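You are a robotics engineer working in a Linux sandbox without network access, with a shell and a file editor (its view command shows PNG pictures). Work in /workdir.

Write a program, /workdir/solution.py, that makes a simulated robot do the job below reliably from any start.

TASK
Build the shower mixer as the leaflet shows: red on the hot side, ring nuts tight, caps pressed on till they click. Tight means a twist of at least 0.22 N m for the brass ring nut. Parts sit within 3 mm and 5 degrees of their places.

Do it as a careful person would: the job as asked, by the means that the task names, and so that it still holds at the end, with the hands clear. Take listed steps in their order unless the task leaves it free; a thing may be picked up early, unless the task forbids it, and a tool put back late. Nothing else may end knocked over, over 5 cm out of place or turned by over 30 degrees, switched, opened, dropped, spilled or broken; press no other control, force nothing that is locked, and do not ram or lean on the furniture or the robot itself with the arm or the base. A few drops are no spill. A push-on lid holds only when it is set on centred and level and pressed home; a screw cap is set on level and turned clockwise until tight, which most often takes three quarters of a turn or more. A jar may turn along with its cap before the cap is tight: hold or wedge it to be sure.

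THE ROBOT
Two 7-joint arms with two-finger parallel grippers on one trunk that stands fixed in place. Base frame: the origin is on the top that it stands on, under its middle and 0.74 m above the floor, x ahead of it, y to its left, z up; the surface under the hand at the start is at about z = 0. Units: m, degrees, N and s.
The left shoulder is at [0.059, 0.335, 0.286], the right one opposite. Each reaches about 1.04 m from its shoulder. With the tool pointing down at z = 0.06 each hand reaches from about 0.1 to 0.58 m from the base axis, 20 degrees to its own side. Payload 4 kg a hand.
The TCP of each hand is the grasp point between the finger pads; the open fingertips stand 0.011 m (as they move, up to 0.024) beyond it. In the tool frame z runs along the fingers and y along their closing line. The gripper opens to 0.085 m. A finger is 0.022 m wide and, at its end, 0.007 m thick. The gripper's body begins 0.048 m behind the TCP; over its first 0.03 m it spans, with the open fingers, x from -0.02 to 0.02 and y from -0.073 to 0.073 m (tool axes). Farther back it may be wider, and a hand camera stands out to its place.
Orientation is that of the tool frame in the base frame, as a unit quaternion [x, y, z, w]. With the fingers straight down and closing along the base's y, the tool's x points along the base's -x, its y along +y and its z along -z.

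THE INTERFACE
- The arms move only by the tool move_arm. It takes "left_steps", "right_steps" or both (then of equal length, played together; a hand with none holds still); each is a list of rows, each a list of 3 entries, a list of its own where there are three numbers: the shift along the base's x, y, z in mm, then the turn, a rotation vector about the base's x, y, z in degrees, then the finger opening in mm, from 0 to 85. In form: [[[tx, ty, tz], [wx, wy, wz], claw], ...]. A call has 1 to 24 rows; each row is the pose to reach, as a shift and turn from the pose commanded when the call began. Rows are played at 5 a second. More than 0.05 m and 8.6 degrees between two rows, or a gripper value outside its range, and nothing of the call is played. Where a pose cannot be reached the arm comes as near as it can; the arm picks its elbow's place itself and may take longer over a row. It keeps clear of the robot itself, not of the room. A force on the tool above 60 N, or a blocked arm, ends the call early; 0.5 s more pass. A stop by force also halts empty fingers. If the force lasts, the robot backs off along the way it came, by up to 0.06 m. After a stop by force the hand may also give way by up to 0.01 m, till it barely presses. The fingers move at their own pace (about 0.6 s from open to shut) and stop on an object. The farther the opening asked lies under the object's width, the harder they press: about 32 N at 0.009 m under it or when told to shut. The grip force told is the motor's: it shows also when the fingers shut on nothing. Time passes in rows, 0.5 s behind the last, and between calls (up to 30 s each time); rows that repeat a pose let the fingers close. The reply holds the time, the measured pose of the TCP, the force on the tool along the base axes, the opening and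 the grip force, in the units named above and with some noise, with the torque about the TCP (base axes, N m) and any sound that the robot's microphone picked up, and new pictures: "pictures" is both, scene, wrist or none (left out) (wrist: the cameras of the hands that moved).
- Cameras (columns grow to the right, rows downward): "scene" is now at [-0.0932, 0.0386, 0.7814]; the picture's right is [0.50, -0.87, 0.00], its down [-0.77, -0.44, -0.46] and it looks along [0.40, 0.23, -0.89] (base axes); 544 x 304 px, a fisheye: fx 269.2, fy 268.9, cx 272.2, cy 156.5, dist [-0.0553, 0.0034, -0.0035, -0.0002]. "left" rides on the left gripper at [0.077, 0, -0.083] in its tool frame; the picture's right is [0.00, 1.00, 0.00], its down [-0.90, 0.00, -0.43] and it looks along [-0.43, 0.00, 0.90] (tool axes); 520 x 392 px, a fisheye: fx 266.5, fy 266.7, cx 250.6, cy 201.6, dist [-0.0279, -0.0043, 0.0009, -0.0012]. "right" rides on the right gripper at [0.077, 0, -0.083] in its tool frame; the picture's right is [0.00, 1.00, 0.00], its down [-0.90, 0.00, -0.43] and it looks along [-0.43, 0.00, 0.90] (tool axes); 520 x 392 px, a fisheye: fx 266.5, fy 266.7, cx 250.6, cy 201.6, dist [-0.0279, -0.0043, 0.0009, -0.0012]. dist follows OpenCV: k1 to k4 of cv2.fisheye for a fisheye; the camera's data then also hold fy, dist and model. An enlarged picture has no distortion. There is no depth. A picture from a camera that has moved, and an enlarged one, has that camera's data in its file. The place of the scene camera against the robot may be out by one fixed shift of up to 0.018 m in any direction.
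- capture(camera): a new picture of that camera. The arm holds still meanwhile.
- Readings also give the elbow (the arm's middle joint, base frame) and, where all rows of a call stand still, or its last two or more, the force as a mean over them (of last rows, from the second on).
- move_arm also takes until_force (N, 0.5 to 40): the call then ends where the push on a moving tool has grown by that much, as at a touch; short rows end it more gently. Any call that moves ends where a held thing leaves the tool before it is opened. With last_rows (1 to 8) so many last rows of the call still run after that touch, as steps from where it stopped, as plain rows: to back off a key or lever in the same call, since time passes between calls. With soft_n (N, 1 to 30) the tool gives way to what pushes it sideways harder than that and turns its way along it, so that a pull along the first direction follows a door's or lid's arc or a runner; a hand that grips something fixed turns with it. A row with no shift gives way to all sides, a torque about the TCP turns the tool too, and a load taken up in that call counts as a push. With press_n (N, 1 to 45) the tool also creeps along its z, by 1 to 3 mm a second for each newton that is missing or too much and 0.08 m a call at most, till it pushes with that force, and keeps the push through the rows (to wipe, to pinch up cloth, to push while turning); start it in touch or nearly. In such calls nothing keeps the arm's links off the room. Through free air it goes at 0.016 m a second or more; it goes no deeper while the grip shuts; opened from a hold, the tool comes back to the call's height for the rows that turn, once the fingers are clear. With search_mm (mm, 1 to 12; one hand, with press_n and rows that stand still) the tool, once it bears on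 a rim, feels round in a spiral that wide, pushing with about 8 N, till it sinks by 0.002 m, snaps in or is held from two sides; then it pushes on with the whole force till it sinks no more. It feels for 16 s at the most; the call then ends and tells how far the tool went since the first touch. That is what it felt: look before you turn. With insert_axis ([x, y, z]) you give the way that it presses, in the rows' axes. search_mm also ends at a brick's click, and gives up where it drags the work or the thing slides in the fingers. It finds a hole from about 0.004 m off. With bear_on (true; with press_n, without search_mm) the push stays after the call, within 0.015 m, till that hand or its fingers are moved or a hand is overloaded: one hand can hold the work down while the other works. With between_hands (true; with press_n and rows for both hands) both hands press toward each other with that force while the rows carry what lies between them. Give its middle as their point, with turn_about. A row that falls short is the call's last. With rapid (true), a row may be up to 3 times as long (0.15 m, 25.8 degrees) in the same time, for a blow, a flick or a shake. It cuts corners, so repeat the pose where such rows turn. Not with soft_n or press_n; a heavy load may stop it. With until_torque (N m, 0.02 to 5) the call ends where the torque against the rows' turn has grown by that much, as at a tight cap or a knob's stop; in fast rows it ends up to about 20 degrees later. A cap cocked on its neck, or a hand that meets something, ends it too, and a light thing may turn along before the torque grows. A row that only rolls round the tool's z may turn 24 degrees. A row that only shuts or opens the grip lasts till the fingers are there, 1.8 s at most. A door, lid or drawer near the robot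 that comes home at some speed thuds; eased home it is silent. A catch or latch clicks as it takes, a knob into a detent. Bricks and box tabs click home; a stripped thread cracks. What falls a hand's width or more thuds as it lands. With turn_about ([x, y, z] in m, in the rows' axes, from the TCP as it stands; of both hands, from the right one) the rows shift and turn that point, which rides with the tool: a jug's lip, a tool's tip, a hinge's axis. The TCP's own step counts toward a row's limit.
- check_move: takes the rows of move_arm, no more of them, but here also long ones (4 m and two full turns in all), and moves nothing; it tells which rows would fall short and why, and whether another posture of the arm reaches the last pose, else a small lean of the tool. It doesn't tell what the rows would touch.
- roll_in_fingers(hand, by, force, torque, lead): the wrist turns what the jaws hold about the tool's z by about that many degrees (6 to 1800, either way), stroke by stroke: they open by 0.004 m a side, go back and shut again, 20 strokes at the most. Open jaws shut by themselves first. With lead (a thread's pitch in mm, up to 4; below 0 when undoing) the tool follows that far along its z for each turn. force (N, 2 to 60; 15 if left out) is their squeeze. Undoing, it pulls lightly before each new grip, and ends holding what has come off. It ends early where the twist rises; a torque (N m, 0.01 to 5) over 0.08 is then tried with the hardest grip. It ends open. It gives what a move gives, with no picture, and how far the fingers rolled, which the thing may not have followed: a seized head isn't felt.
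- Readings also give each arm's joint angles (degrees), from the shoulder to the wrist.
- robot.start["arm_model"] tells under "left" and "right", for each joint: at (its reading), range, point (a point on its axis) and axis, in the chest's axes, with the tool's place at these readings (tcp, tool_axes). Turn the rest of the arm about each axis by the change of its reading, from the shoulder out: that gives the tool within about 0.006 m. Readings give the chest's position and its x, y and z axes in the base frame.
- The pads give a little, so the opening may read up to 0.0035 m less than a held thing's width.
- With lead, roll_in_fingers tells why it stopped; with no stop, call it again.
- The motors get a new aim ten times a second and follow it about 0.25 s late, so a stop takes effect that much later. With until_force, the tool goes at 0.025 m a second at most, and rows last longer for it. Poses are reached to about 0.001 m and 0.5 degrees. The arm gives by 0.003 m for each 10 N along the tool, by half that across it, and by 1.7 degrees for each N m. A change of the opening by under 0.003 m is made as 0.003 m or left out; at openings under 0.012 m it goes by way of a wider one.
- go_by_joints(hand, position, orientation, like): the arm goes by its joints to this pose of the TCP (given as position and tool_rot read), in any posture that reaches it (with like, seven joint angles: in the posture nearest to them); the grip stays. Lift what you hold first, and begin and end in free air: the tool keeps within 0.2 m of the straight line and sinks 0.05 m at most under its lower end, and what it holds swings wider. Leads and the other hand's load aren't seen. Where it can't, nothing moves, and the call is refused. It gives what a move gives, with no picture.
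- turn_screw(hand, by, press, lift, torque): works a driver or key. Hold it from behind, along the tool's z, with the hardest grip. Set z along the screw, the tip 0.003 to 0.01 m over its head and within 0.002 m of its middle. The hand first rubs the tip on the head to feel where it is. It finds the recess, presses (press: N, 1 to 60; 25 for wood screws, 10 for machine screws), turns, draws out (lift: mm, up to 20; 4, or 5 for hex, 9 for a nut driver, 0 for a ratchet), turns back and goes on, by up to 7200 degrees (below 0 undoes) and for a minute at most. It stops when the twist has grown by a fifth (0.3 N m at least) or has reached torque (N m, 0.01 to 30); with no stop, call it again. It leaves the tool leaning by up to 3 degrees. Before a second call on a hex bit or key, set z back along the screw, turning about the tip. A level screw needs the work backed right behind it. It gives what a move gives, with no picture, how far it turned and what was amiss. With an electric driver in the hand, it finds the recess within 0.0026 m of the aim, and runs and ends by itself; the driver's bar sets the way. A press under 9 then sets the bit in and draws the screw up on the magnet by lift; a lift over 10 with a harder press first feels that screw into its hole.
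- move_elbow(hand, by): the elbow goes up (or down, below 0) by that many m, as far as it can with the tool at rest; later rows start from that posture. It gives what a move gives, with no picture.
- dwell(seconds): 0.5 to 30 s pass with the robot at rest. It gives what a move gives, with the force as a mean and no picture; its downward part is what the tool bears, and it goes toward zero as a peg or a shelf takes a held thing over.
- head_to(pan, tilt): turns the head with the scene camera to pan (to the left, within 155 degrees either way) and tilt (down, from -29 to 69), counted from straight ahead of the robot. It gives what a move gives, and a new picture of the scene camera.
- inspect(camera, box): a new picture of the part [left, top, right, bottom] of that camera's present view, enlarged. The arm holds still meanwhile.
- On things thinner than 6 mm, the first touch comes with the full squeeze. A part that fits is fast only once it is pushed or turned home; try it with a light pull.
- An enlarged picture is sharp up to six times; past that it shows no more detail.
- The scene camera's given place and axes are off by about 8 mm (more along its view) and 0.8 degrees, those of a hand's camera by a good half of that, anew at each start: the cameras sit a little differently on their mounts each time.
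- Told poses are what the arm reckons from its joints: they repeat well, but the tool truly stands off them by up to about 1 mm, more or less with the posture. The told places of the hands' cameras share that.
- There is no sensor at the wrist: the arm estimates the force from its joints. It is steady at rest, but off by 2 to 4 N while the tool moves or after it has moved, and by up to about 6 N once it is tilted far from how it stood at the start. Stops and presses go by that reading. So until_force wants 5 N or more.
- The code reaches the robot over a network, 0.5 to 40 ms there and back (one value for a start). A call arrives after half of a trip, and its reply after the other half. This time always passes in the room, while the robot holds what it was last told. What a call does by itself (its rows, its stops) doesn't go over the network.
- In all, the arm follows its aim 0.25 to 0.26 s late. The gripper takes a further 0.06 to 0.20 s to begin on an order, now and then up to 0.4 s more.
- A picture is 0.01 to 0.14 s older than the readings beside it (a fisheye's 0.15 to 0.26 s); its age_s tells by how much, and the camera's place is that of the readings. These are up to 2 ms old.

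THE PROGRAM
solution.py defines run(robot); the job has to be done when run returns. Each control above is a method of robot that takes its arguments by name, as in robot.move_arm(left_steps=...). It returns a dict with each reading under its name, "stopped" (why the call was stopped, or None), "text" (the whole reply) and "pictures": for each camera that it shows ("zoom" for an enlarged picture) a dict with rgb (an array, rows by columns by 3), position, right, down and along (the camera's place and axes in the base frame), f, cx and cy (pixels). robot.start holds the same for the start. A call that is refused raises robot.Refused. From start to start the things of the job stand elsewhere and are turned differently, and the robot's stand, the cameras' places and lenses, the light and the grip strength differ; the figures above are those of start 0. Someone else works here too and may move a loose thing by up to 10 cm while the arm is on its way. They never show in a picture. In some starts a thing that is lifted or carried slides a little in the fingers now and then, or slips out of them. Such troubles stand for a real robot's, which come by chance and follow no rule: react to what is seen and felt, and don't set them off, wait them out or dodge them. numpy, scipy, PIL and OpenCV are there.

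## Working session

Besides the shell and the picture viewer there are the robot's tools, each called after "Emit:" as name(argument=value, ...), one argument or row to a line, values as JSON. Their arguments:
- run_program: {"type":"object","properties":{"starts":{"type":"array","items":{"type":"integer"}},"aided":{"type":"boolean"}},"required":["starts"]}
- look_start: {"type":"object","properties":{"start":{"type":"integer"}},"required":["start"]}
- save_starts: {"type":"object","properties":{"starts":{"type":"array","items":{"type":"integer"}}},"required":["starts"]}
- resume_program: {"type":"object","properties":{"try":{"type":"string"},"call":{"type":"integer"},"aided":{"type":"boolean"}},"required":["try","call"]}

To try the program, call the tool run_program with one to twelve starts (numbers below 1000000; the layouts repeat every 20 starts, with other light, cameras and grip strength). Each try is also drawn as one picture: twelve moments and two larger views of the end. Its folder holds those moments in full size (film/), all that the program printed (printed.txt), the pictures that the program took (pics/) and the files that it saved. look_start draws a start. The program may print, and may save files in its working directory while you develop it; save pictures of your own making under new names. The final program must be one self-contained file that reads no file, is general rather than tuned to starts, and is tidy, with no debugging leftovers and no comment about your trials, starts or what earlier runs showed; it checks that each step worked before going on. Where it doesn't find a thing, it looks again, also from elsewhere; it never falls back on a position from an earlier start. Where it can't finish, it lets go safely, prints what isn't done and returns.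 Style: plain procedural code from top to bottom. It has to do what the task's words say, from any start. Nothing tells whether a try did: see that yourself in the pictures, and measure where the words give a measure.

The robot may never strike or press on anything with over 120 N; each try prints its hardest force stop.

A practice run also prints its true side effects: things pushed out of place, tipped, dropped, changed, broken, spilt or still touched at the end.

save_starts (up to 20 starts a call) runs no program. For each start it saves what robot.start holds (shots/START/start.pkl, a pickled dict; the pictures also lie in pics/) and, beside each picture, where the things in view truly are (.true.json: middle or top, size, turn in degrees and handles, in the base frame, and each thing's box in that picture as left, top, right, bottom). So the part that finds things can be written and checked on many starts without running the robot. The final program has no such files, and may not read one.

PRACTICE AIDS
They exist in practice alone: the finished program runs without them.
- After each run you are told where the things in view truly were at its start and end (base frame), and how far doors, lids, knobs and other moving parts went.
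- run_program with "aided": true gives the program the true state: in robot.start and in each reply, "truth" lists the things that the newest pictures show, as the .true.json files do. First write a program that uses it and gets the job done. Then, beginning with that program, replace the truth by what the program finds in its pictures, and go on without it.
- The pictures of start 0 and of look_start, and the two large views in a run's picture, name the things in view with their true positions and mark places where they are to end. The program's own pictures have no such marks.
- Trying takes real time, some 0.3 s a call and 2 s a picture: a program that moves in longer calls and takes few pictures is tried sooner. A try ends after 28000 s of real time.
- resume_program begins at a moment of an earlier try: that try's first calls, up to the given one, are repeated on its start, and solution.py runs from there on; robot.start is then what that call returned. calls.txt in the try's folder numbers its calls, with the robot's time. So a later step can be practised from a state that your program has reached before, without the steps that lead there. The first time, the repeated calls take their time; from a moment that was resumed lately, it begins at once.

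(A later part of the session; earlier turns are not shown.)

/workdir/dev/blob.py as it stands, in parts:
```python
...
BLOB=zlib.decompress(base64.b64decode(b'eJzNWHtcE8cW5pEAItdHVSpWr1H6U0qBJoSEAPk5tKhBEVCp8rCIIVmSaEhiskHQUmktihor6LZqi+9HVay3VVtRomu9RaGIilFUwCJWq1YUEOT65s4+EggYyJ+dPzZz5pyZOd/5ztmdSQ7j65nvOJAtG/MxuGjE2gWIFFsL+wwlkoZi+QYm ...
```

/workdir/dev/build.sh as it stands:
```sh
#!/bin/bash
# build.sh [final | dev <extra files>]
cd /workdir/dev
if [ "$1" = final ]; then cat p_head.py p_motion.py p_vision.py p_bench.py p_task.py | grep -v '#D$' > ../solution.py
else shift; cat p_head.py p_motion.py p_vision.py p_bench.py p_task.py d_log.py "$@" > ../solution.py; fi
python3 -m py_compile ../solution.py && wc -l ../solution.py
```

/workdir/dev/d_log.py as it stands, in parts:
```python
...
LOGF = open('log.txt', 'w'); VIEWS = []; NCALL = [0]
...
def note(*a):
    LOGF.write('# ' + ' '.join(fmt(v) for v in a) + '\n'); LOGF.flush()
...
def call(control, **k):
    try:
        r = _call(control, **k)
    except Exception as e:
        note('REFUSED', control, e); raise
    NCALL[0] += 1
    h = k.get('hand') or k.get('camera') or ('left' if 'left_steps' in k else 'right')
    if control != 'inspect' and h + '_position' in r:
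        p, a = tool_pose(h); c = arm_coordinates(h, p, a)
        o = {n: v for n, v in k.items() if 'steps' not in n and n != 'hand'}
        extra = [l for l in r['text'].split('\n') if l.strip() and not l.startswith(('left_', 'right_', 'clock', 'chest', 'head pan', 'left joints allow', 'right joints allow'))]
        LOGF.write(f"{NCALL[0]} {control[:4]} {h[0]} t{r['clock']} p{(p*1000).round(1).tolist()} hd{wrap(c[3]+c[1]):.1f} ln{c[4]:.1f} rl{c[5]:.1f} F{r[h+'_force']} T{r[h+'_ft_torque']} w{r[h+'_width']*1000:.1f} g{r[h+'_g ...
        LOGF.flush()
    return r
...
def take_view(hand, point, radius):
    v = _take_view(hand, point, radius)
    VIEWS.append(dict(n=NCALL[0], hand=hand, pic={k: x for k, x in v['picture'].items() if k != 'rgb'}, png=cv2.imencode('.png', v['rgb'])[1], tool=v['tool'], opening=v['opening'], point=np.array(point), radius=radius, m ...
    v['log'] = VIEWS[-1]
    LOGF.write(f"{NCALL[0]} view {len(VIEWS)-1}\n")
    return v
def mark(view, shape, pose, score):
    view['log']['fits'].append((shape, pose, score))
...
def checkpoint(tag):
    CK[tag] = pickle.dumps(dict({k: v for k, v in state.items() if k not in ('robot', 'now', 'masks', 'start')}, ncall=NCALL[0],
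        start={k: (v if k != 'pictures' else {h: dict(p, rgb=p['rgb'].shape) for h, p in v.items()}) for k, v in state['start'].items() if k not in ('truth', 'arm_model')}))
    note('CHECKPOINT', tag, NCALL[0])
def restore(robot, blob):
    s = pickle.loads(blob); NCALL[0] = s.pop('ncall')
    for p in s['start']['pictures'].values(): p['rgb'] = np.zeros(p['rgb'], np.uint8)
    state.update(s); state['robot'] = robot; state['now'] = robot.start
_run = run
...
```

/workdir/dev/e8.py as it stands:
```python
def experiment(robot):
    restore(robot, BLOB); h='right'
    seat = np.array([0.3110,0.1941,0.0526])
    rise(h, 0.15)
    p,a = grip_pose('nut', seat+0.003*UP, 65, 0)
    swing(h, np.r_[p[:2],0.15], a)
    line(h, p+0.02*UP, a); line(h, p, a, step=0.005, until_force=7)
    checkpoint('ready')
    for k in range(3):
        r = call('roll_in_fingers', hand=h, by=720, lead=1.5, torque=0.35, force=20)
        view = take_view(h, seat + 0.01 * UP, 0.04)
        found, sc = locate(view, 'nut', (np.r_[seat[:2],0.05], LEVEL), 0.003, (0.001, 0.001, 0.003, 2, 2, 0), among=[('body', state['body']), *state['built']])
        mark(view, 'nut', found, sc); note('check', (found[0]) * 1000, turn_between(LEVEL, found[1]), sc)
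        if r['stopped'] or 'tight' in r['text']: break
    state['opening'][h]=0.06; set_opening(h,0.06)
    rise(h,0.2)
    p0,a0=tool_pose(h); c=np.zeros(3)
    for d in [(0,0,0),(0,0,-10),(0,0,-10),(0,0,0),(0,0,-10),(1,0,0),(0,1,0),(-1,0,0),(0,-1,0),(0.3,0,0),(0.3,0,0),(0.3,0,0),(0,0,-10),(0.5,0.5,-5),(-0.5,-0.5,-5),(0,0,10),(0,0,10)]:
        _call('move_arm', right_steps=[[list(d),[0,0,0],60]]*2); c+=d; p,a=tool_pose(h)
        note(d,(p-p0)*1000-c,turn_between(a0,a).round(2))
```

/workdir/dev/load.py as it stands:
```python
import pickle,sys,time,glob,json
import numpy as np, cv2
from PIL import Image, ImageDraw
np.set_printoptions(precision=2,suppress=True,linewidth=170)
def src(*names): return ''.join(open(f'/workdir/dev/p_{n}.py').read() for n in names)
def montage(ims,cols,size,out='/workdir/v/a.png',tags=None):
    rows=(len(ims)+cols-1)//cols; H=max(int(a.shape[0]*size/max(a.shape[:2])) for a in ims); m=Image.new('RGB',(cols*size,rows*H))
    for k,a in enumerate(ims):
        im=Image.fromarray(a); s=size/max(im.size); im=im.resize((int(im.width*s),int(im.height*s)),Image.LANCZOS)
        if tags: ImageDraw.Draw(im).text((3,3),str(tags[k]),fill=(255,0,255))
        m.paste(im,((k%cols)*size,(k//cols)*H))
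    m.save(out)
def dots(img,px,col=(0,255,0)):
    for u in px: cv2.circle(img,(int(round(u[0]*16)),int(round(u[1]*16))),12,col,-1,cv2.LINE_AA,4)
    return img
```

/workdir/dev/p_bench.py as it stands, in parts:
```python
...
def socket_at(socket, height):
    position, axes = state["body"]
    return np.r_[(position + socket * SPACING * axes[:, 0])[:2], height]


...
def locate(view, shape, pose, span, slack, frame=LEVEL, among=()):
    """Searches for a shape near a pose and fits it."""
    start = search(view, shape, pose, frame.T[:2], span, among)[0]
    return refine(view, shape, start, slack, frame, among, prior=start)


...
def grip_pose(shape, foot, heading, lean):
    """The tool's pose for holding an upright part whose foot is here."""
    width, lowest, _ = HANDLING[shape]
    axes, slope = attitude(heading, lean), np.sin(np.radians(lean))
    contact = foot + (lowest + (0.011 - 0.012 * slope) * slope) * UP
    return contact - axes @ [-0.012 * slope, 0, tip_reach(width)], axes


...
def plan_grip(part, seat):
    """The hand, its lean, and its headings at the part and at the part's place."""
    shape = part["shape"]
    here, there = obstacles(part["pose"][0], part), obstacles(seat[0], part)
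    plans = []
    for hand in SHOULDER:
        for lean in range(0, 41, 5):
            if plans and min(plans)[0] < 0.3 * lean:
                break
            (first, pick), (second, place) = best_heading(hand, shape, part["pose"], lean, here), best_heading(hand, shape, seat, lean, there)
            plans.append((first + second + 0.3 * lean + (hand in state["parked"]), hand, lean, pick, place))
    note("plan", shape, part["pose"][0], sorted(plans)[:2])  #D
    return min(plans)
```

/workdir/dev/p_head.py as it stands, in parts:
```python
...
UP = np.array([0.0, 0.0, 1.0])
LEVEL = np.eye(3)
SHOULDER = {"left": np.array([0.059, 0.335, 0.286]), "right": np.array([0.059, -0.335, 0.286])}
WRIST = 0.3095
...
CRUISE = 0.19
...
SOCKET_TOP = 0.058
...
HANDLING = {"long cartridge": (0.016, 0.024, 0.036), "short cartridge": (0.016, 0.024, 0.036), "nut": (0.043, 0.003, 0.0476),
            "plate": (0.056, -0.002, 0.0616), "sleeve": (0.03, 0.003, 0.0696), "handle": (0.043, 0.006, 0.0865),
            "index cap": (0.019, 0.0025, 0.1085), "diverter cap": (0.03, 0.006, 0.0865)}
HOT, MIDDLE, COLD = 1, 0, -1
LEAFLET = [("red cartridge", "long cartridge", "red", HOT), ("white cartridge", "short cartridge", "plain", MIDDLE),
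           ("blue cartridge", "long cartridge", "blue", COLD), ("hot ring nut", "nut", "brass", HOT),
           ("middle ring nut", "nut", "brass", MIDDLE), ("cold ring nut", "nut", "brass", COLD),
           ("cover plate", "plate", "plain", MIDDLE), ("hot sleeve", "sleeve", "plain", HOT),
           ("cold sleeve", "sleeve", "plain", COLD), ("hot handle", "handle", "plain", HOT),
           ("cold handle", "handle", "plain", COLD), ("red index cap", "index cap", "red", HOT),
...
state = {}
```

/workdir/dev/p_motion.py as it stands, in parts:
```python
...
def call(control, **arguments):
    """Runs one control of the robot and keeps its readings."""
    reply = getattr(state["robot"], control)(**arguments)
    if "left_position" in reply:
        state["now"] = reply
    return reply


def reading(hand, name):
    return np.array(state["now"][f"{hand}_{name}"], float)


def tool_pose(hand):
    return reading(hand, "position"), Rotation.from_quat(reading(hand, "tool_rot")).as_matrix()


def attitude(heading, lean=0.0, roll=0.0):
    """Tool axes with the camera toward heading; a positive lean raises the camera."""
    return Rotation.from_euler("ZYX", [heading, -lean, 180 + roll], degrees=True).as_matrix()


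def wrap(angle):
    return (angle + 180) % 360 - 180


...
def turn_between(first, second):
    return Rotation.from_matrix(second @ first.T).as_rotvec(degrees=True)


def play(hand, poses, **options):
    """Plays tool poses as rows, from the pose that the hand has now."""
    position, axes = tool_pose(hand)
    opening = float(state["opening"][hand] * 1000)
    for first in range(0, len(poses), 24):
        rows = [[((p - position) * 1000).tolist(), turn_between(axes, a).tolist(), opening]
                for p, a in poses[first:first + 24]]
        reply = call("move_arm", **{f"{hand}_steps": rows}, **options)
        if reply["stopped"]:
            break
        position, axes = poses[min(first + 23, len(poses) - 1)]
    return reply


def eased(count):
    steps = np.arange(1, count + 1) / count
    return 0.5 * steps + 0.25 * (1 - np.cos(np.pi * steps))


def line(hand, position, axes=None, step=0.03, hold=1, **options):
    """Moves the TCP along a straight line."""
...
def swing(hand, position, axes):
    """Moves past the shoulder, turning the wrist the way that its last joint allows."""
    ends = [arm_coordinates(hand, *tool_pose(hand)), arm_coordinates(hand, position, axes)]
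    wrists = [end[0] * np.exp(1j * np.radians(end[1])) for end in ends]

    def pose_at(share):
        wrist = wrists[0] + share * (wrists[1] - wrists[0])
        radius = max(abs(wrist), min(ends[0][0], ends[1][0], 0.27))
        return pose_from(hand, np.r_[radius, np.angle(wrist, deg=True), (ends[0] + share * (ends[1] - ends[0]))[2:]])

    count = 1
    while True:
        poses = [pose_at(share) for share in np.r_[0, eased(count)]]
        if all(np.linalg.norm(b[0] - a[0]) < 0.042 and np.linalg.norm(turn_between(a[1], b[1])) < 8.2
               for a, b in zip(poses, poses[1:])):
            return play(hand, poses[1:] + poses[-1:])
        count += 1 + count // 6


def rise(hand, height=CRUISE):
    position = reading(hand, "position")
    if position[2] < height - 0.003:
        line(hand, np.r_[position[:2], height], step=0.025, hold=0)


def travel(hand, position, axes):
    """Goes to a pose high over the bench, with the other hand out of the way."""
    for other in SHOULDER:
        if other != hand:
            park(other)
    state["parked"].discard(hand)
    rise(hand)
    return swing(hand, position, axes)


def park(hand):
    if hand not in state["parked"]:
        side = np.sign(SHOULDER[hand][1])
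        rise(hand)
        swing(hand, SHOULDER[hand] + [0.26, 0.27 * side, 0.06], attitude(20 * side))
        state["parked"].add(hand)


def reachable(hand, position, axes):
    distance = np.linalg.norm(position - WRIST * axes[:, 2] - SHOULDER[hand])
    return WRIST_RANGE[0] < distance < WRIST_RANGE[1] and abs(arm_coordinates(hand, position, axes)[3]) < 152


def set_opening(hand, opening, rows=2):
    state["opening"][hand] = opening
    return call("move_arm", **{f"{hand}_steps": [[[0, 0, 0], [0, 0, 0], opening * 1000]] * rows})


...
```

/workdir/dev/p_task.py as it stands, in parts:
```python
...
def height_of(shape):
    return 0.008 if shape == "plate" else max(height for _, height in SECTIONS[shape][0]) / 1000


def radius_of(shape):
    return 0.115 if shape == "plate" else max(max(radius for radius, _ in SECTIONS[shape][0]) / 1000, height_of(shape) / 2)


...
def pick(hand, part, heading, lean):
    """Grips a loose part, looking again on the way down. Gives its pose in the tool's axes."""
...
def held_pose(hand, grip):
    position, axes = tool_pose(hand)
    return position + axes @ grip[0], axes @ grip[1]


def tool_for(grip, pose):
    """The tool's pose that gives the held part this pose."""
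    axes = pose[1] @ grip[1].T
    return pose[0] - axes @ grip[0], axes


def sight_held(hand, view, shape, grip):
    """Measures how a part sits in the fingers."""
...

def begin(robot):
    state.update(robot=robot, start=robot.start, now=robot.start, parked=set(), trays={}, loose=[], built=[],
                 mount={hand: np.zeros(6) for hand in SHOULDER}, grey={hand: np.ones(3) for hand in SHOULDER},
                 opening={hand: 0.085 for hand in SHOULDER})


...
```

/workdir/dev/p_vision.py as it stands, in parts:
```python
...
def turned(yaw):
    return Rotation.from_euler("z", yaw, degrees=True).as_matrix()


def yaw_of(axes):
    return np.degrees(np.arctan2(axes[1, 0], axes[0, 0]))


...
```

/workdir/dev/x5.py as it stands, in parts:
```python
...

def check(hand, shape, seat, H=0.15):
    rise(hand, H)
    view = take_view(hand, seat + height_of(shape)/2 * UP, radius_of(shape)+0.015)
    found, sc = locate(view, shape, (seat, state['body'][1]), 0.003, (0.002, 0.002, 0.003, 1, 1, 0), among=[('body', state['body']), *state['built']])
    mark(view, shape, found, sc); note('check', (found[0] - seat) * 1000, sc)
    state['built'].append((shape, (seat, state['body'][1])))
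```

```bash
cd /workdir; sed -E 's/ j\[[^]]*\]//; s/ ln[^ ]* rl[^ ]*//' runs/013_start17/log.txt | cut -c1-220
```

```text
119 move r t316.6 p[311.0 194.3 77.2] hd-7.9 F[-0.6 0.5 0.5] T[-0.1 -0.22 0.03] w55.3 g0.0  
120 move r t317.7 p[310.9 194.3 77.2] hd-7.9 F[-0.6 0.5 0.4] T[-0.1 -0.22 0.04] w55.3 g0.0  
121 move r t319.0 p[311.0 195.0 77.3] hd-7.5 F[-0.5 -0.3 1.9] T[-0.12 0.08 -0.01] w41.7 g39.6  
122 move r t320.1 p[311.0 195.1 77.2] hd-7.8 F[-0.3 -0.3 1.8] T[-0.19 0.07 0.19] w41.7 g39.7  
123 move r t321.2 p[311.0 195.0 77.2] hd-7.9 F[-0.2 0.4 1.1] T[-0.5 0.01 0.03] w41.7 g39.2  
124 move r t322.3 p[311.0 195.1 77.1] hd-8.1 F[0.2 0.9 0.2] T[-0.47 -0.01 0.16] w41.7 g39.8  
125 move r t323.4 p[311.0 195.0 77.1] hd-8.3 F[0.6 0.6 0.0] T[-0.01 -0.11 0.44] w41.7 g39.7  
126 move r t324.5 p[311.0 195.0 77.0] hd-8.5 F[0.0 -0.9 0.0] T[0.41 -0.19 0.39] w41.7 g39.7  
127 move r t325.6 p[311.0 195.1 77.0] hd-8.7 F[-0.3 0.1 1.9] T[-0.49 0.07 0.25] w41.7 g39.7  
128 move r t326.7 p[311.0 195.1 76.9] hd-9.6 F[1.2 1.4 0.8] T[-0.12 -0.08 0.59] w41.7 g39.8  
129 move r t327.8 p[311.0 195.1 76.9] hd-10.4 F[0.3 -1.0 2.1] T[0.28 -0.14 0.48] w41.7 g40.0  
130 move r t328.9 p[311.0 195.1 76.8] hd-11.3 F[1.1 1.4 1.6] T[-0.59 0.13 0.4] w41.7 g39.9  
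131 move r t330.0 p[310.9 195.1 76.7] hd-12.2 F[1.4 -0.2 0.4] T[0.35 -0.18 0.61] w41.7 g39.4  
132 move r t331.8 p[310.9 195.1 76.8] hd-13.3 F[0.2 1.5 0.3] T[-0.59 0.15 0.58] w41.7 g39.9  
133 move r t332.9 p[310.9 195.0 77.0] hd-14.0 F[1.9 1.2 0.9] T[-0.35 0.29 0.71] w41.7 g40.2  
134 move r t334.0 p[310.9 195.0 77.1] hd-15.1 F[1.3 1.6 0.8] T[-0.1 -0.02 0.81] w42.0 g39.7  
135 move r t335.1 p[310.9 195.0 77.3] hd-16.1 F[1.3 0.1 0.4] T[0.34 -0.22 0.65] w42.0 g40.3  
136 move r t336.2 p[310.7 195.1 77.4] hd-19.7 F[0.5 -0.7 0.7] T[0.13 0.04 0.84] w42.0 g40.1  
137 move r t337.3 p[310.6 195.1 77.4] hd-24.0 F[1.1 1.1 0.6] T[-0.42 0.21 0.78] w42.3 g40.1  
138 move r t338.4 p[311.4 194.5 77.5] hd-28.1 F[2.7 1.6 -0.4] T[0.1 -0.05 0.83] w42.8 g40.7  
139 move r t339.5 p[310.5 194.9 77.3] hd-32.2 F[1.1 2.8 0.6] T[0.04 0.1 0.68] w42.8 g39.7  
140 move r t340.6 p[311.3 194.3 77.4] hd-36.5 F[1.2 1.3 1.1] T[-0.22 0.09 0.52] w42.8 g39.5  
141 move r t341.7 p[310.5 195.0 77.6] hd-41.0 F[0.6 0.7 0.3] T[0.62 -0.13 0.1] w42.3 g39.7  
142 move r t342.8 p[311.4 194.5 77.4] hd-45.0 F[2.6 0.2 0.5] T[-0.28 0.29 0.16] w42.0 g39.7  
143 move r t343.9 p[310.9 194.9 77.5] hd-48.2 F[2.0 0.2 0.6] T[0.34 0.07 0.63] w41.7 g39.9  
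144 move r t346.0 p[310.9 194.8 77.2] hd-49.2 F[1.3 0.4 0.4] T[0.06 0.07 0.05] w55.3 g0.1  
145 move r t347.1 p[310.9 194.9 77.4] hd-49.2 F[1.2 0.4 0.4] T[0.04 0.06 0.05] w55.3 g0.0  
# cpu 0.09579
```

```bash
cd /workdir
python3 - <<'E'
m=open('dev/p_motion.py').read()
a=m.index('def play'); b=m.index('def eased')
m=m[:a]+'''def play(hand, poses, **options):
    """Plays tool poses as rows. Rows count from the commanded pose, which is kept track of here."""
    opening = float(state["opening"][hand] * 1000)
    for first in range(0, len(poses), 24):
        position, axes = state["aim"].get(hand) or tool_pose(hand)
        rows = [[((p - position) * 1000).tolist(), turn_between(axes, a).tolist(), opening]
                for p, a in poses[first:first + 24]]
        reply = call("move_arm", **{f"{hand}_steps": rows}, **options)
        (position, axes), reached = poses[first:first + 24][-1], tool_pose(hand)
        shift, turn = reached[0] - position, turn_between(axes, reached[1])
        state["aim"].pop(hand, None)
        if reply["stopped"]:
            break
        if np.linalg.norm(shift) < 0.0015 and np.linalg.norm(turn) < 1.2 and "press_n" not in options:
            state["aim"][hand] = (position + 0.3 * shift, Rotation.from_rotvec(0.3 * turn, degrees=True).as_matrix() @ axes)
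    return reply


'''+m[b:]
m=m.replace('''    if "left_position" in reply:
        state["now"] = reply
''','''    if "left_position" in reply:
        state["now"] = reply
    state["aim"].pop(arguments.get("hand"), None)
''')
open('dev/p_motion.py','w').write(m)
t=open('dev/p_task.py').read()
t=t.replace("parked=set(),","parked=set(), aim={},")
t=t.replace('''def begin(robot):''','''def offer(hand, shape, socket, grip, attitude_there):
    """Carries the part to its socket, sights both in one picture, and lowers it till it meets something."""
    base = "socket" if "cartridge" in shape else "short cartridge" if socket == MIDDLE else "long cartridge"
    base_pose = (socket_at(socket, SOCKET_TOP if base == "socket" else HANDLING[base][2]), LEVEL)
    top = base_pose[0][2] + height_of("long cartridge" if shape == "plate" else base)
    upright = turned(yaw_of(attitude_there @ grip[1]))
    back = attitude_there[:, 0] * [1, 1, 0] * (0.0 if base == "socket" else 0.03 if shape != "plate" else 0.0)
    position, axes = tool_for(grip, (np.r_[base_pose[0][:2], top + 0.012] - back, upright))
    travel(hand, np.r_[position[:2], CRUISE], axes)
    line(hand, position, axes)
    view = take_view(hand, np.r_[base_pose[0][:2], top + 0.008] - back / 2, radius_of(shape) + 0.02)
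    grip, score = sight_held(hand, view, shape, grip)
    among = [(shape, held_pose(hand, grip)), ("body", state["body"]), *[b for b in state["built"] if np.linalg.norm(b[1][0] - base_pose[0]) > 0.003]]
    found, score = locate(view, base, base_pose, 0.002, (0.001, 0.001, 0.0002, 0, 0, 0), among=among)
    mark(view, base, found, score)  #D
    note("target", (found[0] - base_pose[0]) * 1000, score)  #D
    spot = found[0][:2] if score > 0.45 else base_pose[0][:2]
    line(hand, *tool_for(grip, (np.r_[spot, top + 0.005], upright)))
    line(hand, *tool_for(grip, (np.r_[spot, HANDLING[shape][2] - 0.003], upright)), step=0.005, until_force=7)
    note("foot", held_pose(hand, grip)[0] * 1000)  #D
    return grip


def begin(robot):''')
open('dev/p_task.py','w').write(t)
d=open('dev/d_log.py').read()
d=d.replace("state.update(s); state['robot']","state.update(s); state['aim'] = {}; state['robot']")
d=d.replace("""j{[round(v) for v in r[h+'_joint angles']]}""","""j{[round(v) for v in r[h+'_joint angles']]} e{r[h+'_elbow'][2]:.2f}""")
d=d.replace("""        LOGF.write(f"{NCALL[0]} {control[:4]}""","""        extra = [l.replace('the force on the tool changed by as much as was asked; the commanded pose now lies on the row\\'s line as far along as the tool got', 'TOUCH') for l in extra if not l.startswith('stops so far')]
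        LOGF.write(f"{NCALL[0]} {control[:4]}""")
open('dev/d_log.py','w').write(d)
b=open('dev/p_bench.py').read()
b=b.replace('min(plans)[0] < 0.3 * lean','min(plans)[0] < 0.4 * lean').replace('0.3 * lean + (hand in state["parked"])','0.4 * lean + 4 * (hand in state["parked"])')
open('dev/p_bench.py','w').write(b)
x=open('dev/x5.py').read()
open('dev/x5.py','w').write(x[x.index('def check'):])
E
cat > dev/e10.py <<'E'
def experiment(robot):
    restore(robot, BLOB)
    state['opening']['right']=0.06; rise('right')
    state['built'].append(('nut',(socket_at(1,0.0476),LEVEL)))
    state['loose']=[p for p in state['loose'] if not (p['shape']=='diverter cap' and p['pose'][0][1]>0.2)]
    for step in range(4,14):
        name, shape, colour, socket = LEAFLET[step]
        seat = (socket_at(socket, HANDLING[shape][2]), state['body'][1])
        part = max((p for p in state['loose'] if (p['shape'], p['colour']) == (shape, colour)), key=lambda p: p['score'])
        cost, hand, lean, heading, place = plan_grip(part, seat)
        grip = pick(hand, part, heading, lean)
        state['loose'] = [p for p in state['loose'] if p is not part]
        grip = offer(hand, shape, socket, grip, attitude(place, lean))
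        if 'cap' in shape or shape == 'handle':
            for f in (10,16,22,28):
                r = play(hand, [tool_pose(hand)] * 8, press_n=f, insert_axis=[0, 0, -1])
                note('foot', held_pose(hand, grip)[0] * 1000)
                if 'click' in r['text'] or held_pose(hand, grip)[0][2] < seat[0][2] + 0.0003: break
        foot = held_pose(hand, grip)[0]
        if shape != 'nut' or lean: set_opening(hand, HANDLING[shape][0] + 0.012)
        if shape == 'nut':
            if lean:
                p,a = grip_pose('nut', foot+0.003*UP, place, 0)
                rise(hand, 0.13); line(hand, np.r_[p[:2],0.13], a); line(hand, p, a, step=0.005, until_force=7)
            call('roll_in_fingers', hand=hand, by=1500, lead=1.6, torque=0.45, force=20)
            state['opening'][hand]=0.06
        check(hand, shape, seat[0], 0.17)
        checkpoint(f's{step}')
E
dev/build.sh dev blob.py x5.py e10.py
```

```text
912 ../solution.py
```

Emit:
resume_program(
  try="012_start17",
  call=126,
)

```text
start 17: the program ran to its end; ended at 427 s after 34 calls; force stops 0; side effects: mixer nut2 is still touched; picture: runs/014_start17/film.png
truly, at the start (base frame, m): red mixer cartridge middle [0.35, 0.38, 0.044], turned -90.0 degrees; white mixer cartridge middle [0.403, 0.355, 0.033], turned 169.0 degrees; blue mixer cartridge middle [0.35, 0.44, 0.044], turned -90.0 degrees; chrome cover plate middle [0.35, -0.17, 0.015], turned -90.0 degrees; chrome sleeve middle [0.278, -0.1, 0.011], turned -90.0 degrees; black fluted handle middle [0.21, -0.095, 0.015], turned -90.0 degrees; chrome sleeve middle [0.278, -0.17, 0.011], turned -90.0 degrees; black fluted handle middle [0.21, -0.175, 0.015], turned -90.0 degrees; brass ring nut middle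 [0.278, 0.447, 0.011], turned -90.0 degrees; brass ring nut middle [0.278, 0.38, 0.011], turned -90.0 degrees; brass ring nut middle [0.278, 0.312, 0.011], turned -90.0 degrees; red index cap middle [0.212, 0.345, 0.011], turned -90.0 degrees; blue index cap middle [0.212, 0.415, 0.011], turned -90.0 degrees; chrome diverter cap middle [0.24, -0.25, 0.016], turned -90.0 degrees; shower mixer leaflet middle [0.541, 0.092, 0.133], turned -90.0 degrees; shower mixer body middle [0.31, 0.12, 0.029], turned -90.0 degrees
truly, at the end (base frame, m): red mixer cartridge middle [0.311, 0.195, 0.076], turned -59.0 degrees; white mixer cartridge middle [0.311, 0.119, 0.069], turned -33.0 degrees; blue mixer cartridge middle [0.311, 0.044, 0.076], turned -143.0 degrees; chrome cover plate middle [0.35, -0.17, 0.015], turned -90.0 degrees; chrome sleeve middle [0.278, -0.1, 0.011], turned -90.0 degrees; black fluted handle middle [0.21, -0.095, 0.015], turned -90.0 degrees; chrome sleeve middle [0.278, -0.17, 0.011], turned -90.0 degrees; black fluted handle middle [0.21, -0.175, 0.015], turned -90.0 degrees; brass ring nut middle [0.31, 0.12, 0.056], turned 95.0 degrees; brass ring nut middle [0.311, 0.195, 0.055], turned -83.0 degrees; brass ring nut middle [0.324, 0.297, 0.169], turned -118.0 degrees; red index cap middle [0.212, 0.345, 0.011], turned -90.0 degrees; blue index cap middle [0.212, 0.415, 0.011], turned -90.0 degrees; chrome diverter cap middle [0.24, -0.25, 0.016], turned -90.0 degrees; cartridge tray middle [0.28, 0.38, 0.006], turned -90.0 degrees; shower mixer body middle [0.31, 0.12, 0.029], turned -90.0 degrees
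ution.py", line 159, in swing
    return play(hand, poses[1:] + poses[-1:])
  File "solution.py", line 118, in play
    reply = call("move_arm", **{f"{hand}_steps": rows}, **options)
  File "solution.py", line 836, in call
    r = _call(control, **k)
  File "solution.py", line 66, in call
    reply = getattr(state["robot"], control)(**arguments)
           ~~~~~~~~~~~~^^
Refused: row 1 steps farther than a row can; nothing moved
```

```bash
cd /workdir && cut -c1-300 runs/014_start17/log.txt | head -60 | grep -v "^ "
```

```text
119 move r t315.4 p[311.0 194.4 190.7] hd-67.7 ln-0.1 rl-0.2 F[0.5 0.7 0.5] T[-0.18 0.12 0.05] w60.0 g0.2 j[76 43 24 66 -17 74 -121] e0.59  
# plan nut [0.2789 0.4471 0.002804] ((13.81, left, 5, 270, 285.3), (15.26, left, 10, 270, 285.3))
120 move r t321.8 p[319.1 -567.6 339.7] hd-23.1 ln-0.0 rl0.2 F[0.3 -0.5 0.5] T[-0.04 -0.07 -0.05] w60.0 g0.0 j[16 10 70 96 -10 81 32] e0.70  
121 move r t322.9 p[319.2 -604.4 346.0] hd-20.3 ln-0.0 rl0.2 F[0.6 1.3 1.7] T[-0.13 0.08 0.12] w60.0 g0.1 j[5 15 68 91 -14 84 43] e0.69  
122 move l t327.2 p[278.7 447.5 189.6] hd-90.0 ln5.1 rl-0.1 F[1.6 0.4 0.4] T[-0.06 0.4 -0.13] w53.6 g0.0 j[-58 5 -26 127 -3 52 124] e0.70  
123 view 0
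# sight nut [278.7 448.3 3.524] [-0.1722 1.219 -0.4762] 0.7987 brass
124 move l t329.0 p[278.4 449.1 52.1] hd-90.0 ln5.2 rl-0.2 F[0.3 -0.5 0.9] T[0.0 -0.05 -0.03] w53.6 g0.1 j[-49 28 -19 139 14 18 109] e0.66  
125 view 1
# sight nut [278.6 448.2 4.054] [-0.07382 -0.1457 0.05434] 0.8205 brass
126 move l t330.0 p[278.5 449.6 47.2] hd-89.9 ln4.9 rl0.3 F[1.7 -0.8 0.7] T[0.0 0.21 -0.15] w53.6 g0.1 j[-48 28 -18 140 14 16 108] e0.66  
127 move l t331.5 p[278.9 449.4 30.2] hd-89.9 ln4.9 rl0.3 F[1.1 -0.2 1.0] T[0.03 0.21 -0.23] w53.6 g0.1 j[-45 32 -15 140 16 12 107] e0.65 {'until_force': 7} 
128 move l t332.6 p[278.9 449.4 30.2] hd-89.9 ln4.9 rl0.2 F[1.3 -0.4 1.2] T[0.03 0.24 -0.22] w42.8 g39.4 j[-45 32 -14 140 16 12 107] e0.65  
129 move l t334.5 p[278.4 449.4 190.5] hd-89.9 ln4.9 rl0.3 F[2.0 -1.0 -2.2] T[0.01 0.19 -0.4] w42.8 g39.7 j[-64 5 -31 127 -2 51 124] e0.70  
130 move l t337.6 p[302.0 149.6 189.7] hd-74.7 ln5.0 rl0.3 F[-0.1 0.2 -0.9] T[-0.04 -0.03 -0.26] w42.8 g40.1 j[-10 10 -49 124 7 45 32] e0.70  
131 move l t338.7 p[302.7 149.8 140.7] hd-74.8 ln4.8 rl0.1 F[1.0 -0.3 -0.6] T[-0.02 0.19 -0.13] w42.8 g40.1 j[-3 17 -44 129 16 35 23] e0.69  
132 view 2
# held nut [0.2398 0.002185 0.00233] [-0.1337 0.2308 0] 0.7985
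# target [0.6569 -0.2736 -0.03527] 0.7249
133 move l t339.9 p[310.5 120.7 133.6] hd-74.7 ln4.4 rl0.3 F[1.3 1.6 -0.7] T[-0.26 0.19 -0.09] w42.8 g39.9 j[5 21 -40 126 19 36 16] e0.68  
134 move l t343.1 p[310.2 121.1 79.4] hd-74.8 ln4.4 rl0.2 F[0.4 -0.3 1.5] T[-0.08 0.01 -0.26] w42.8 g39.7 j[14 28 -31 130 28 25 8] e0.66 {'until_force': 7} >> stopped in row 12 (left hand): the force on the tool changed by as much as was asked; the commanded pose now lies on the row's line as far al
# foot [310.6 119.9 53.26]
135 move l t344.2 p[310.7 120.1 79.1] hd-74.8 ln4.4 rl0.2 F[0.9 -0.3 0.0] T[-0.19 0.15 -0.25] w55.3 g0.0 j[14 28 -31 130 28 25 8] e0.66  
136 move l t345.3 p[310.4 120.8 130.6] hd-74.8 ln4.4 rl0.3 F[0.2 -2.6 -1.3] T[0.29 -0.13 -0.21] w55.3 g0.1 j[6 21 -40 126 20 35 16] e0.68  
137 move l t346.2 p[311.6 120.6 129.3] hd-74.7 ln0.2 rl-0.1 F[-0.1 0.0 0.7] T[-0.23 0.0 -0.1] w55.3 g0.1 j[10 23 -38 122 21 41 13] e0.67  
138 move l t349.0 p[311.2 120.1 81.5] hd-74.8 ln0.2 rl-0.1 F[0.6 -0.2 1.7] T[0.18 0.24 0.01] w55.3 g0.1 j[16 29 -32 126 28 32 6] e0.66 {'until_force': 7} 
139 roll l t412.9 p[310.5 120.1 77.8] hd95.1 ln-0.1 rl-0.6 F[1.6 -0.6 0.6] T[0.05 0.26 -0.25] w63.9 g0.2 j[-6 49 -70 126 62 54 162] e0.57 {'by': 1500 'lead': 1.6 'torque': 0.45 'force': 20} >> fingers rolled: 910.0 | strokes: 6
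140 move l t414.2 p[310.4 119.9 170.0] hd94.9 ln-0.2 rl-0.5 F[1.5 -0.9 -0.1] T[0.01 0.21 -0.28] w60.0 g0.0 j[-14 48 -91 119 52 72 167] e0.57  
141 view 3
# check [0.5607 0.01726 0.9342] 0.7675
# CHECKPOINT s4 141
# plan nut [0.2777 0.3121 0.003071] ((16.43, left, 15, 97.5, 255.3), (17.06, left, 20, 97.5, 277.8))
142 move l t415.8 p[310.1 119.8 190.2] hd95.1 ln-0.1 rl-0.6 F[0.5 -0.8 0.3] T[0.14 0.16 -0.45] w53.2 g0.1 j[-15 49 -96 117 51 77 166] e0.57  
143 move l t417.7 p[278.2 309.3 190.0] hd97.6 ln15.1 rl0.1 F[1.8 -1.6 0.9] T[0.03 0.1 -0.14] w53.2 g0.2 j[-36 54 -108 129 48 95 167] e0.54  
144 view 4
# sight nut [279.3 311.8 3.454] [1.653 -0.281 -0.5462] 0.781 brass
145 move l t419.5 p[279.1 309.2 53.6] hd97.6 ln15.1 rl0.1 F[1.1 -0.5 1.8] T[-0.18 0.24 -0.13] w53.2 g0.0 j[-25 68 -86 140 71 84 152] e0.45  
146 view 5
# sight nut [279 312.1 4.254] [-0.2951 0.3435 0.2542] 0.7985 brass
147 move l t420.5 p[278.7 308.9 48.3] hd97.6 ln15.1 rl0.1 F[1.0 1.8 2.2] T[-0.53 0.22 -0.07] w53.2 g0.2 j[-25 68 -85 141 72 83 151] e0.45  
148 move l t422.0 p[279.3 309.0 31.4] hd97.6 ln15.1 rl0.1 F[0.8 -1.1 2.4] T[-0.08 0.19 -0.18] w53.2 g0.1 j[-24 71 -82 141 75 83 149] e0.43 {'until_force': 7} 
149 move l t423.3 p[280.0 309.5 31.5] hd97.6 ln15.1 rl0.1 F[1.4 -0.7 2.3] T[-0.18 0.28 -0.2] w42.3 g40.0 j[-24 71 -82 141 75 83 150] e0.43  
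150 move l t425.2 p[280.0 310.1 190.5] hd97.6 ln15.1 rl0.1 F[1.1 -0.6 0.2] T[0.04 0.1 -0.2] w42.3 g39.7 j[-36 54 -108 129 48 94 168] e0.54  
151 move l t427.3 p[323.2 294.4 189.1] hd70.1 ln15.1 rl-0.2 F[0.8 -0.9 0.2] T[-0.05 0.16 -0.13] w42.3 g40.3 j[-22 73 -122 128 55 117 175] e0.42  >> left hand out of reach approached as far as the arm can: row 8 (row 8: joint 6 7 at its end (1 is at the shoulder); short by 0.012 m and 6.0 degrees)
# REFUSED move_arm row 1 steps farther than a row can; nothing moved
# Traceback (most recent call last):
```

```bash
cd /workdir && python3 - <<'E'
m=open('dev/p_motion.py').read()
m=m.replace('''        if reply["stopped"]:
            break
        if np.linalg.norm(shift)''','''        if reply["stopped"] or np.linalg.norm(shift) > 0.003 or np.linalg.norm(turn) > 2:
            break
        if np.linalg.norm(shift)''')
m=m.replace('''    wrists = [end[0] * np.exp''','''    winding = -reading(hand, "joint angles")[6]
    ends[0][3] = winding + wrap(ends[0][3] - winding)
    wrists = [end[0] * np.exp''')
m=m.replace('''np.linalg.norm(b[0] - a[0]) < 0.042 and np.linalg.norm(turn_between(a[1], b[1])) < 8.2''','''np.linalg.norm(b[0] - a[0]) < 0.042 and np.linalg.norm(turn_between(a[1], b[1])) < 8.0''')
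m=m.replace('''    state["parked"].discard(hand)
    rise(hand)
    return swing(hand, position, axes)
''','''    state["parked"].discard(hand)
    return cruise(hand, position, axes)


def cruise(hand, position, axes):
    """Rises and swings to a pose, keeping the elbow up. Tells whether the hand got there."""
    for _ in range(3):
        rise(hand)
        swing(hand, position, axes)
        now, now_axes = tool_pose(hand)
        sideways = np.cross(UP, now - WRIST * now_axes[:, 2] - SHOULDER[hand])
        if abs((reading(hand, "elbow") - SHOULDER[hand]) @ sideways) > 0.06 * np.linalg.norm(sideways):
            call("move_elbow", hand=hand, by=0.3)
        if np.linalg.norm(now - position) < 0.003 and np.linalg.norm(turn_between(now_axes, axes)) < 2:
            return True
    return False
''')
m=m.replace('''        rise(hand)
        swing(hand, SHOULDER[hand] + [0.26''','''        cruise(hand, SHOULDER[hand] + [0.26''')
open('dev/p_motion.py','w').write(m)
e=open('dev/e10.py').read()
e=e.replace("""            call('roll_in_fingers', hand=hand, by=1500, lead=1.6, torque=0.45, force=20)
""","""            for k in range(3):
                if 'twist' in call('roll_in_fingers', hand=hand, by=1500, lead=1.6, torque=0.45, force=20)['text']: break
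""")
open('dev/e10.py','w').write(e)
d=open('dev/d_log.py').read()
d=d.replace("""        extra = [l.replace('the force on the tool changed by as much as was asked; the commanded pose now lies on the row\\'s line as far along as the tool got', 'TOUCH') for l in extra""","""        extra = [l.replace('the force on the tool changed by as much as was asked', 'TOUCH').split('; the commanded pose')[0] for l in extra""")
open('dev/d_log.py','w').write(d)
E
grep -c TOUCH dev/d_log.py; grep -n "TOUCH" dev/d_log.py | cut -c1-200; dev/build.sh dev blob.py x5.py e10.py
```

```text
1
26:        extra = [l.replace('the force on the tool changed by as much as was asked', 'TOUCH').split('; the commanded pose')[0] for l in extra if not l.startswith('stops so far')]
927 ../solution.py
```

Emit:
resume_program(
  try="012_start17",
  call=126,
)

```text
start 17: the program ran to its end; ended at 602 s after 69 calls; force stops 0; side effects: none; picture: runs/015_start17/film.png
truly, at the start (base frame, m): red mixer cartridge middle [0.35, 0.38, 0.044], turned -90.0 degrees; white mixer cartridge middle [0.403, 0.355, 0.033], turned 169.0 degrees; blue mixer cartridge middle [0.35, 0.44, 0.044], turned -90.0 degrees; chrome cover plate middle [0.35, -0.17, 0.015], turned -90.0 degrees; chrome sleeve middle [0.278, -0.1, 0.011], turned -90.0 degrees; black fluted handle middle [0.21, -0.095, 0.015], turned -90.0 degrees; chrome sleeve middle [0.278, -0.17, 0.011], turned -90.0 degrees; black fluted handle middle [0.21, -0.175, 0.015], turned -90.0 degrees; brass ring nut middle [0.278, 0.447, 0.011], turned -90.0 degrees; brass ring nut middle [0.278, 0.38, 0.011], turned -90.0 degrees; brass ring nut middle [0.278, 0.312, 0.011], turned -90.0 degrees; red index cap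 middle [0.212, 0.345, 0.011], turned -90.0 degrees; blue index cap middle [0.212, 0.415, 0.011], turned -90.0 degrees; chrome diverter cap middle [0.24, -0.25, 0.016], turned -90.0 degrees; shower mixer leaflet middle [0.541, 0.092, 0.133], turned -90.0 degrees; shower mixer body middle [0.31, 0.12, 0.029], turned -90.0 degrees
truly, at the end (base frame, m): red mixer cartridge middle [0.311, 0.194, 0.076], turned -59.0 degrees; blue mixer cartridge middle [0.311, 0.044, 0.076], turned -143.0 degrees; chrome cover plate middle [0.35, -0.17, 0.015], turned -90.0 degrees; chrome sleeve middle [0.278, -0.1, 0.011], turned -90.0 degrees; black fluted handle middle [0.21, -0.095, 0.015], turned -90.0 degrees; chrome sleeve middle [0.278, -0.17, 0.011], turned -90.0 degrees; black fluted handle middle [0.21, -0.175, 0.015], turned -90.0 degrees; brass ring nut middle [0.31, 0.12, 0.055], turned -82.0 degrees; brass ring nut middle [0.311, 0.195, 0.055], turned -83.0 degrees; brass ring nut middle [0.31, 0.045, 0.055], turned 50.0 degrees; red index cap middle [0.212, 0.345, 0.011], turned -90.0 degrees; blue index cap middle [0.212, 0.415, 0.011], turned -90.0 degrees; chrome diverter cap middle [0.24, -0.25, 0.016], turned -90.0 degrees; shower mixer body middle [0.31, 0.12, 0.029], turned -90.0 degrees; shower mixer leaflet middle [0.541, 0.092, 0.133], turned -90.0 degrees; trim tray middle [0.28, -0.17, 0.006], turned -90.0 degrees
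Traceback (most recent call last):
  File "solution.py", line 885, in run
    (globals().get('experiment') or _run)(robot)
    ~~~~~~~~~~~~~~~~~~~~~~~~~~~~~~~~~~~~~^^^^^^^
  File "solution.py", line 911, in experiment
    grip = offer(hand, shape, socket, grip, attitude(place, lean))
  File "solution.py", line 808, in offer
    upright = turned(yaw_of(attitude_there @ grip[1]))
                                             ~~~~^^^
TypeError: 'NoneType' object is not subscriptable
```

```bash
cd /workdir; grep -E "roll|elbow|by.: 0.3|foot|check|plan|target|held" runs/015_start17/log.txt | cut -c1-330; sed -n '/CHECKPOINT s5/,/Traceback/p' runs/015_start17/log.txt | cut -c1-250; python3 dev/lv.py 015_start17 7:10
```

```text
# plan nut [0.2789 0.4471 0.002804] ((13.81, left, 5, 270, 285.3), (15.26, left, 10, 270, 285.3))
122 move r t325.3 p[328.0 -339.2 293.4] hd93.3 ln-0.3 rl-0.2 F[1.3 1.5 0.6] T[-0.34 0.26 0.06] w60.0 g0.1 j[48 65 141 114 -40 117 -175] e0.46 {'by': 0.3} >> right hand out of reach approached as far as the arm can: row 1
124 move r t326.8 p[327.1 -342.9 293.0] hd92.3 ln-0.2 rl-0.2 F[1.4 1.2 0.9] T[-0.24 0.17 0.12] w60.0 g0.1 j[47 65 141 114 -40 117 -176] e0.46 {'by': 0.3} >> right hand out of reach approached as far as the arm can: row 1
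126 move r t328.3 p[325.6 -346.0 293.1] hd91.3 ln-0.2 rl-0.2 F[0.2 2.0 -0.8] T[-0.36 -0.02 0.05] w60.0 g0.1 j[47 65 141 115 -40 117 -176] e0.46 {'by': 0.3} >> right hand out of reach approached as far as the arm can: row 1
# held nut [0.573 -0.3043 0.2246] [-0.07513 0.2339 0] 0.7788
# target [1.043 -0.238 -0.03452] 0.7294
# foot [310.8 120.1 52.98]
144 roll l t418.4 p[310.6 119.2 78.4] hd95.2 ln-0.2 rl0.1 F[0.5 -0.9 1.2] T[-0.02 0.24 -0.13] w63.9 g0.1 j[-6 49 -71 125 61 54 162] e0.57 {'by': 1500 'lead': 1.6 'torque': 0.45 'force': 20} >> fingers rolled: 910.0 | strokes: 6
145 roll l t445.2 p[310.9 119.8 77.8] hd155.0 ln0.0 rl0.4 F[0.8 -1.3 0.4] T[0.1 0.08 -0.18] w63.9 g0.1 j[0 40 -57 126 52 43 113] e0.61 {'by': 1500 'lead': 1.6 'torque': 0.45 'force': 20} >> fingers rolled: 144.0 | strokes: 3 | stopped: the twist at the wrist rose to the torque asked for
# check [0.3926 0.5127 0.6182] 0.7652
# plan nut [0.2777 0.3121 0.003071] ((16.43, left, 15, 97.5, 255.3), (17.06, left, 20, 97.5, 277.8))
161 move l t477.9 p[319.0 75.4 190.1] hd-104.6 ln15.1 rl0.1 F[0.8 -1.4 0.0] T[0.15 0.16 -0.2] w42.3 g39.5 j[6 16 -31 118 -9 44 74] e0.69 {'by': 0.3} >> left hand out of reach approached as far as the arm can: row 1
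# held nut [-0.4688 -0.01093 0.04659] [-0.1881 -0.1998 0] 0.8148
# target [0.104 0.1822 -0.01111] 0.7745
# foot [310.6 45.06 52.92]
170 roll l t553.5 p[310.5 44.0 78.2] hd95.2 ln-0.3 rl-0.4 F[1.6 -1.0 1.6] T[-0.03 0.53 -0.17] w63.6 g0.1 j[8 49 -64 116 57 54 161] e0.57 {'by': 1500 'lead': 1.6 'torque': 0.45 'force': 20} >> fingers rolled: 880.0 | strokes: 6
171 roll l t590.2 p[310.3 44.8 77.3] hd-115.1 ln-0.1 rl0.9 F[0.4 -0.3 1.3] T[-0.05 0.04 -0.24] w63.2 g0.1 j[29 33 -28 117 27 35 40] e0.64 {'by': 1500 'lead': 1.6 'torque': 0.45 'force': 20} >> fingers rolled: 192.0 | strokes: 4 | stopped: the twist at the wrist rose to the torque asked for
# check [-0.1867 0.1231 1.099] 0.7812
# plan plate [0.3506 -0.1711 0.01159] ((10.55, left, 0, 270.4, 270.3), (12.16, left, 5, 270.4, 270.3))
176 move l t594.5 p[313.8 27.6 189.6] hd-113.6 ln-0.0 rl0.8 F[1.0 0.9 2.4] T[-0.25 0.19 -0.09] w66.0 g0.1 j[24 23 -36 106 17 55 47] e0.68 {'by': 0.3} >> left hand out of reach approached as far as the arm can: row 1
178 move l t596.0 p[313.8 27.6 189.5] hd-113.6 ln-0.0 rl0.8 F[1.0 0.8 2.4] T[-0.25 0.19 -0.08] w66.0 g0.1 j[24 23 -36 106 17 55 47] e0.67 {'by': 0.3} >> left hand out of reach approached as far as the arm can: row 1
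180 move l t597.5 p[313.8 27.6 189.5] hd-113.6 ln-0.0 rl0.8 F[0.9 0.8 2.4] T[-0.24 0.2 -0.06] w66.0 g0.0 j[24 23 -36 106 17 55 47] e0.67 {'by': 0.3} >> left hand out of reach approached as far as the arm can: row 1
# CHECKPOINT s5 173
# plan plate [0.3506 -0.1711 0.01159] ((10.55, left, 0, 270.4, 270.3), (12.16, left, 5, 270.4, 270.3))
174 move l t592.8 p[310.3 45.8 189.9] hd-115.1 ln-0.1 rl1.0 F[1.3 0.0 -0.2] T[-0.11 0.11 -0.22] w66.0 g0.1 j[21 21 -36 109 16 54 50] e0.68  
175 move l t593.7 p[313.8 27.4 189.4] hd-113.6 ln-0.1 rl0.9 F[0.9 0.9 2.3] T[-0.24 0.18 -0.07] w66.0 g0.0 j[24 23 -36 106 17 55 47] e0.67  >> left hand out of reach approached as far as the arm can: row 2 (row 2: the arm would meet the other arm; sho
176 move l t594.5 p[313.8 27.6 189.6] hd-113.6 ln-0.0 rl0.8 F[1.0 0.9 2.4] T[-0.25 0.19 -0.09] w66.0 g0.1 j[24 23 -36 106 17 55 47] e0.68 {'by': 0.3} >> left hand out of reach approached as far as the arm can: row 1
177 move l t595.2 p[313.8 27.6 189.5] hd-113.6 ln-0.0 rl0.8 F[1.0 0.8 2.4] T[-0.25 0.2 -0.09] w66.0 g0.1 j[24 23 -36 106 17 55 47] e0.67  >> left hand out of reach approached as far as the arm can: row 1 (row 1: the arm would meet the other arm; shor
178 move l t596.0 p[313.8 27.6 189.5] hd-113.6 ln-0.0 rl0.8 F[1.0 0.8 2.4] T[-0.25 0.19 -0.08] w66.0 g0.1 j[24 23 -36 106 17 55 47] e0.67 {'by': 0.3} >> left hand out of reach approached as far as the arm can: row 1
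179 move l t596.7 p[313.8 27.6 189.5] hd-113.6 ln-0.0 rl0.8 F[1.0 0.9 2.3] T[-0.25 0.19 -0.09] w66.0 g0.1 j[24 23 -36 106 17 55 47] e0.67  >> left hand out of reach approached as far as the arm can: row 1 (row 1: the arm would meet the other arm; sho
180 move l t597.5 p[313.8 27.6 189.5] hd-113.6 ln-0.0 rl0.8 F[0.9 0.8 2.4] T[-0.24 0.2 -0.06] w66.0 g0.0 j[24 23 -36 106 17 55 47] e0.67 {'by': 0.3} >> left hand out of reach approached as far as the arm can: row 1
181 view 8
# sight plate [351.5 -170.3 11.65] [0.904 0.8411 0.0527] 0.8552 90.29
182 move l t598.2 p[313.8 27.6 189.5] hd-113.6 ln-0.0 rl0.8 F[1.0 0.9 2.3] T[-0.25 0.2 -0.09] w66.0 g0.0 j[24 23 -36 106 17 55 47] e0.67  >> left hand out of reach approached as far as the arm can: row 1 (row 1: the arm would meet the other arm; shor
183 view 9
# sight plate [351.5 -170.2 11.69] [-0.0488 0.1027 0.04509] 0.8449 90.3
184 move l t599.0 p[313.8 27.6 189.5] hd-113.5 ln-0.0 rl0.8 F[1.0 0.9 2.4] T[-0.25 0.21 -0.09] w66.0 g0.1 j[24 23 -36 106 17 55 47] e0.67  >> left hand out of reach approached as far as the arm can: row 1 (row 1: the arm would meet the other arm; sho
185 move l t599.9 p[314.2 27.0 189.5] hd-113.6 ln-0.0 rl0.8 F[0.7 0.7 2.3] T[-0.21 0.11 -0.09] w66.0 g0.1 j[24 23 -36 106 17 55 47] e0.67 {'until_force': 7} >> left hand out of reach approached as far as the arm can: row 2 (row 2: the arm would meet 
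186 move l t601.0 p[314.2 27.0 189.5] hd-113.6 ln-0.0 rl0.8 F[0.8 0.7 2.2] T[-0.21 0.12 -0.07] w44.0 g0.2 j[24 23 -36 106 17 55 47] e0.67  
187 move l t602.1 p[314.2 27.0 189.4] hd-113.6 ln-0.0 rl0.8 F[0.7 0.7 2.2] T[-0.21 0.12 -0.07] w66.0 g0.1 j[24 23 -36 106 17 55 47] e0.67  
# Traceback (most recent call last):
```

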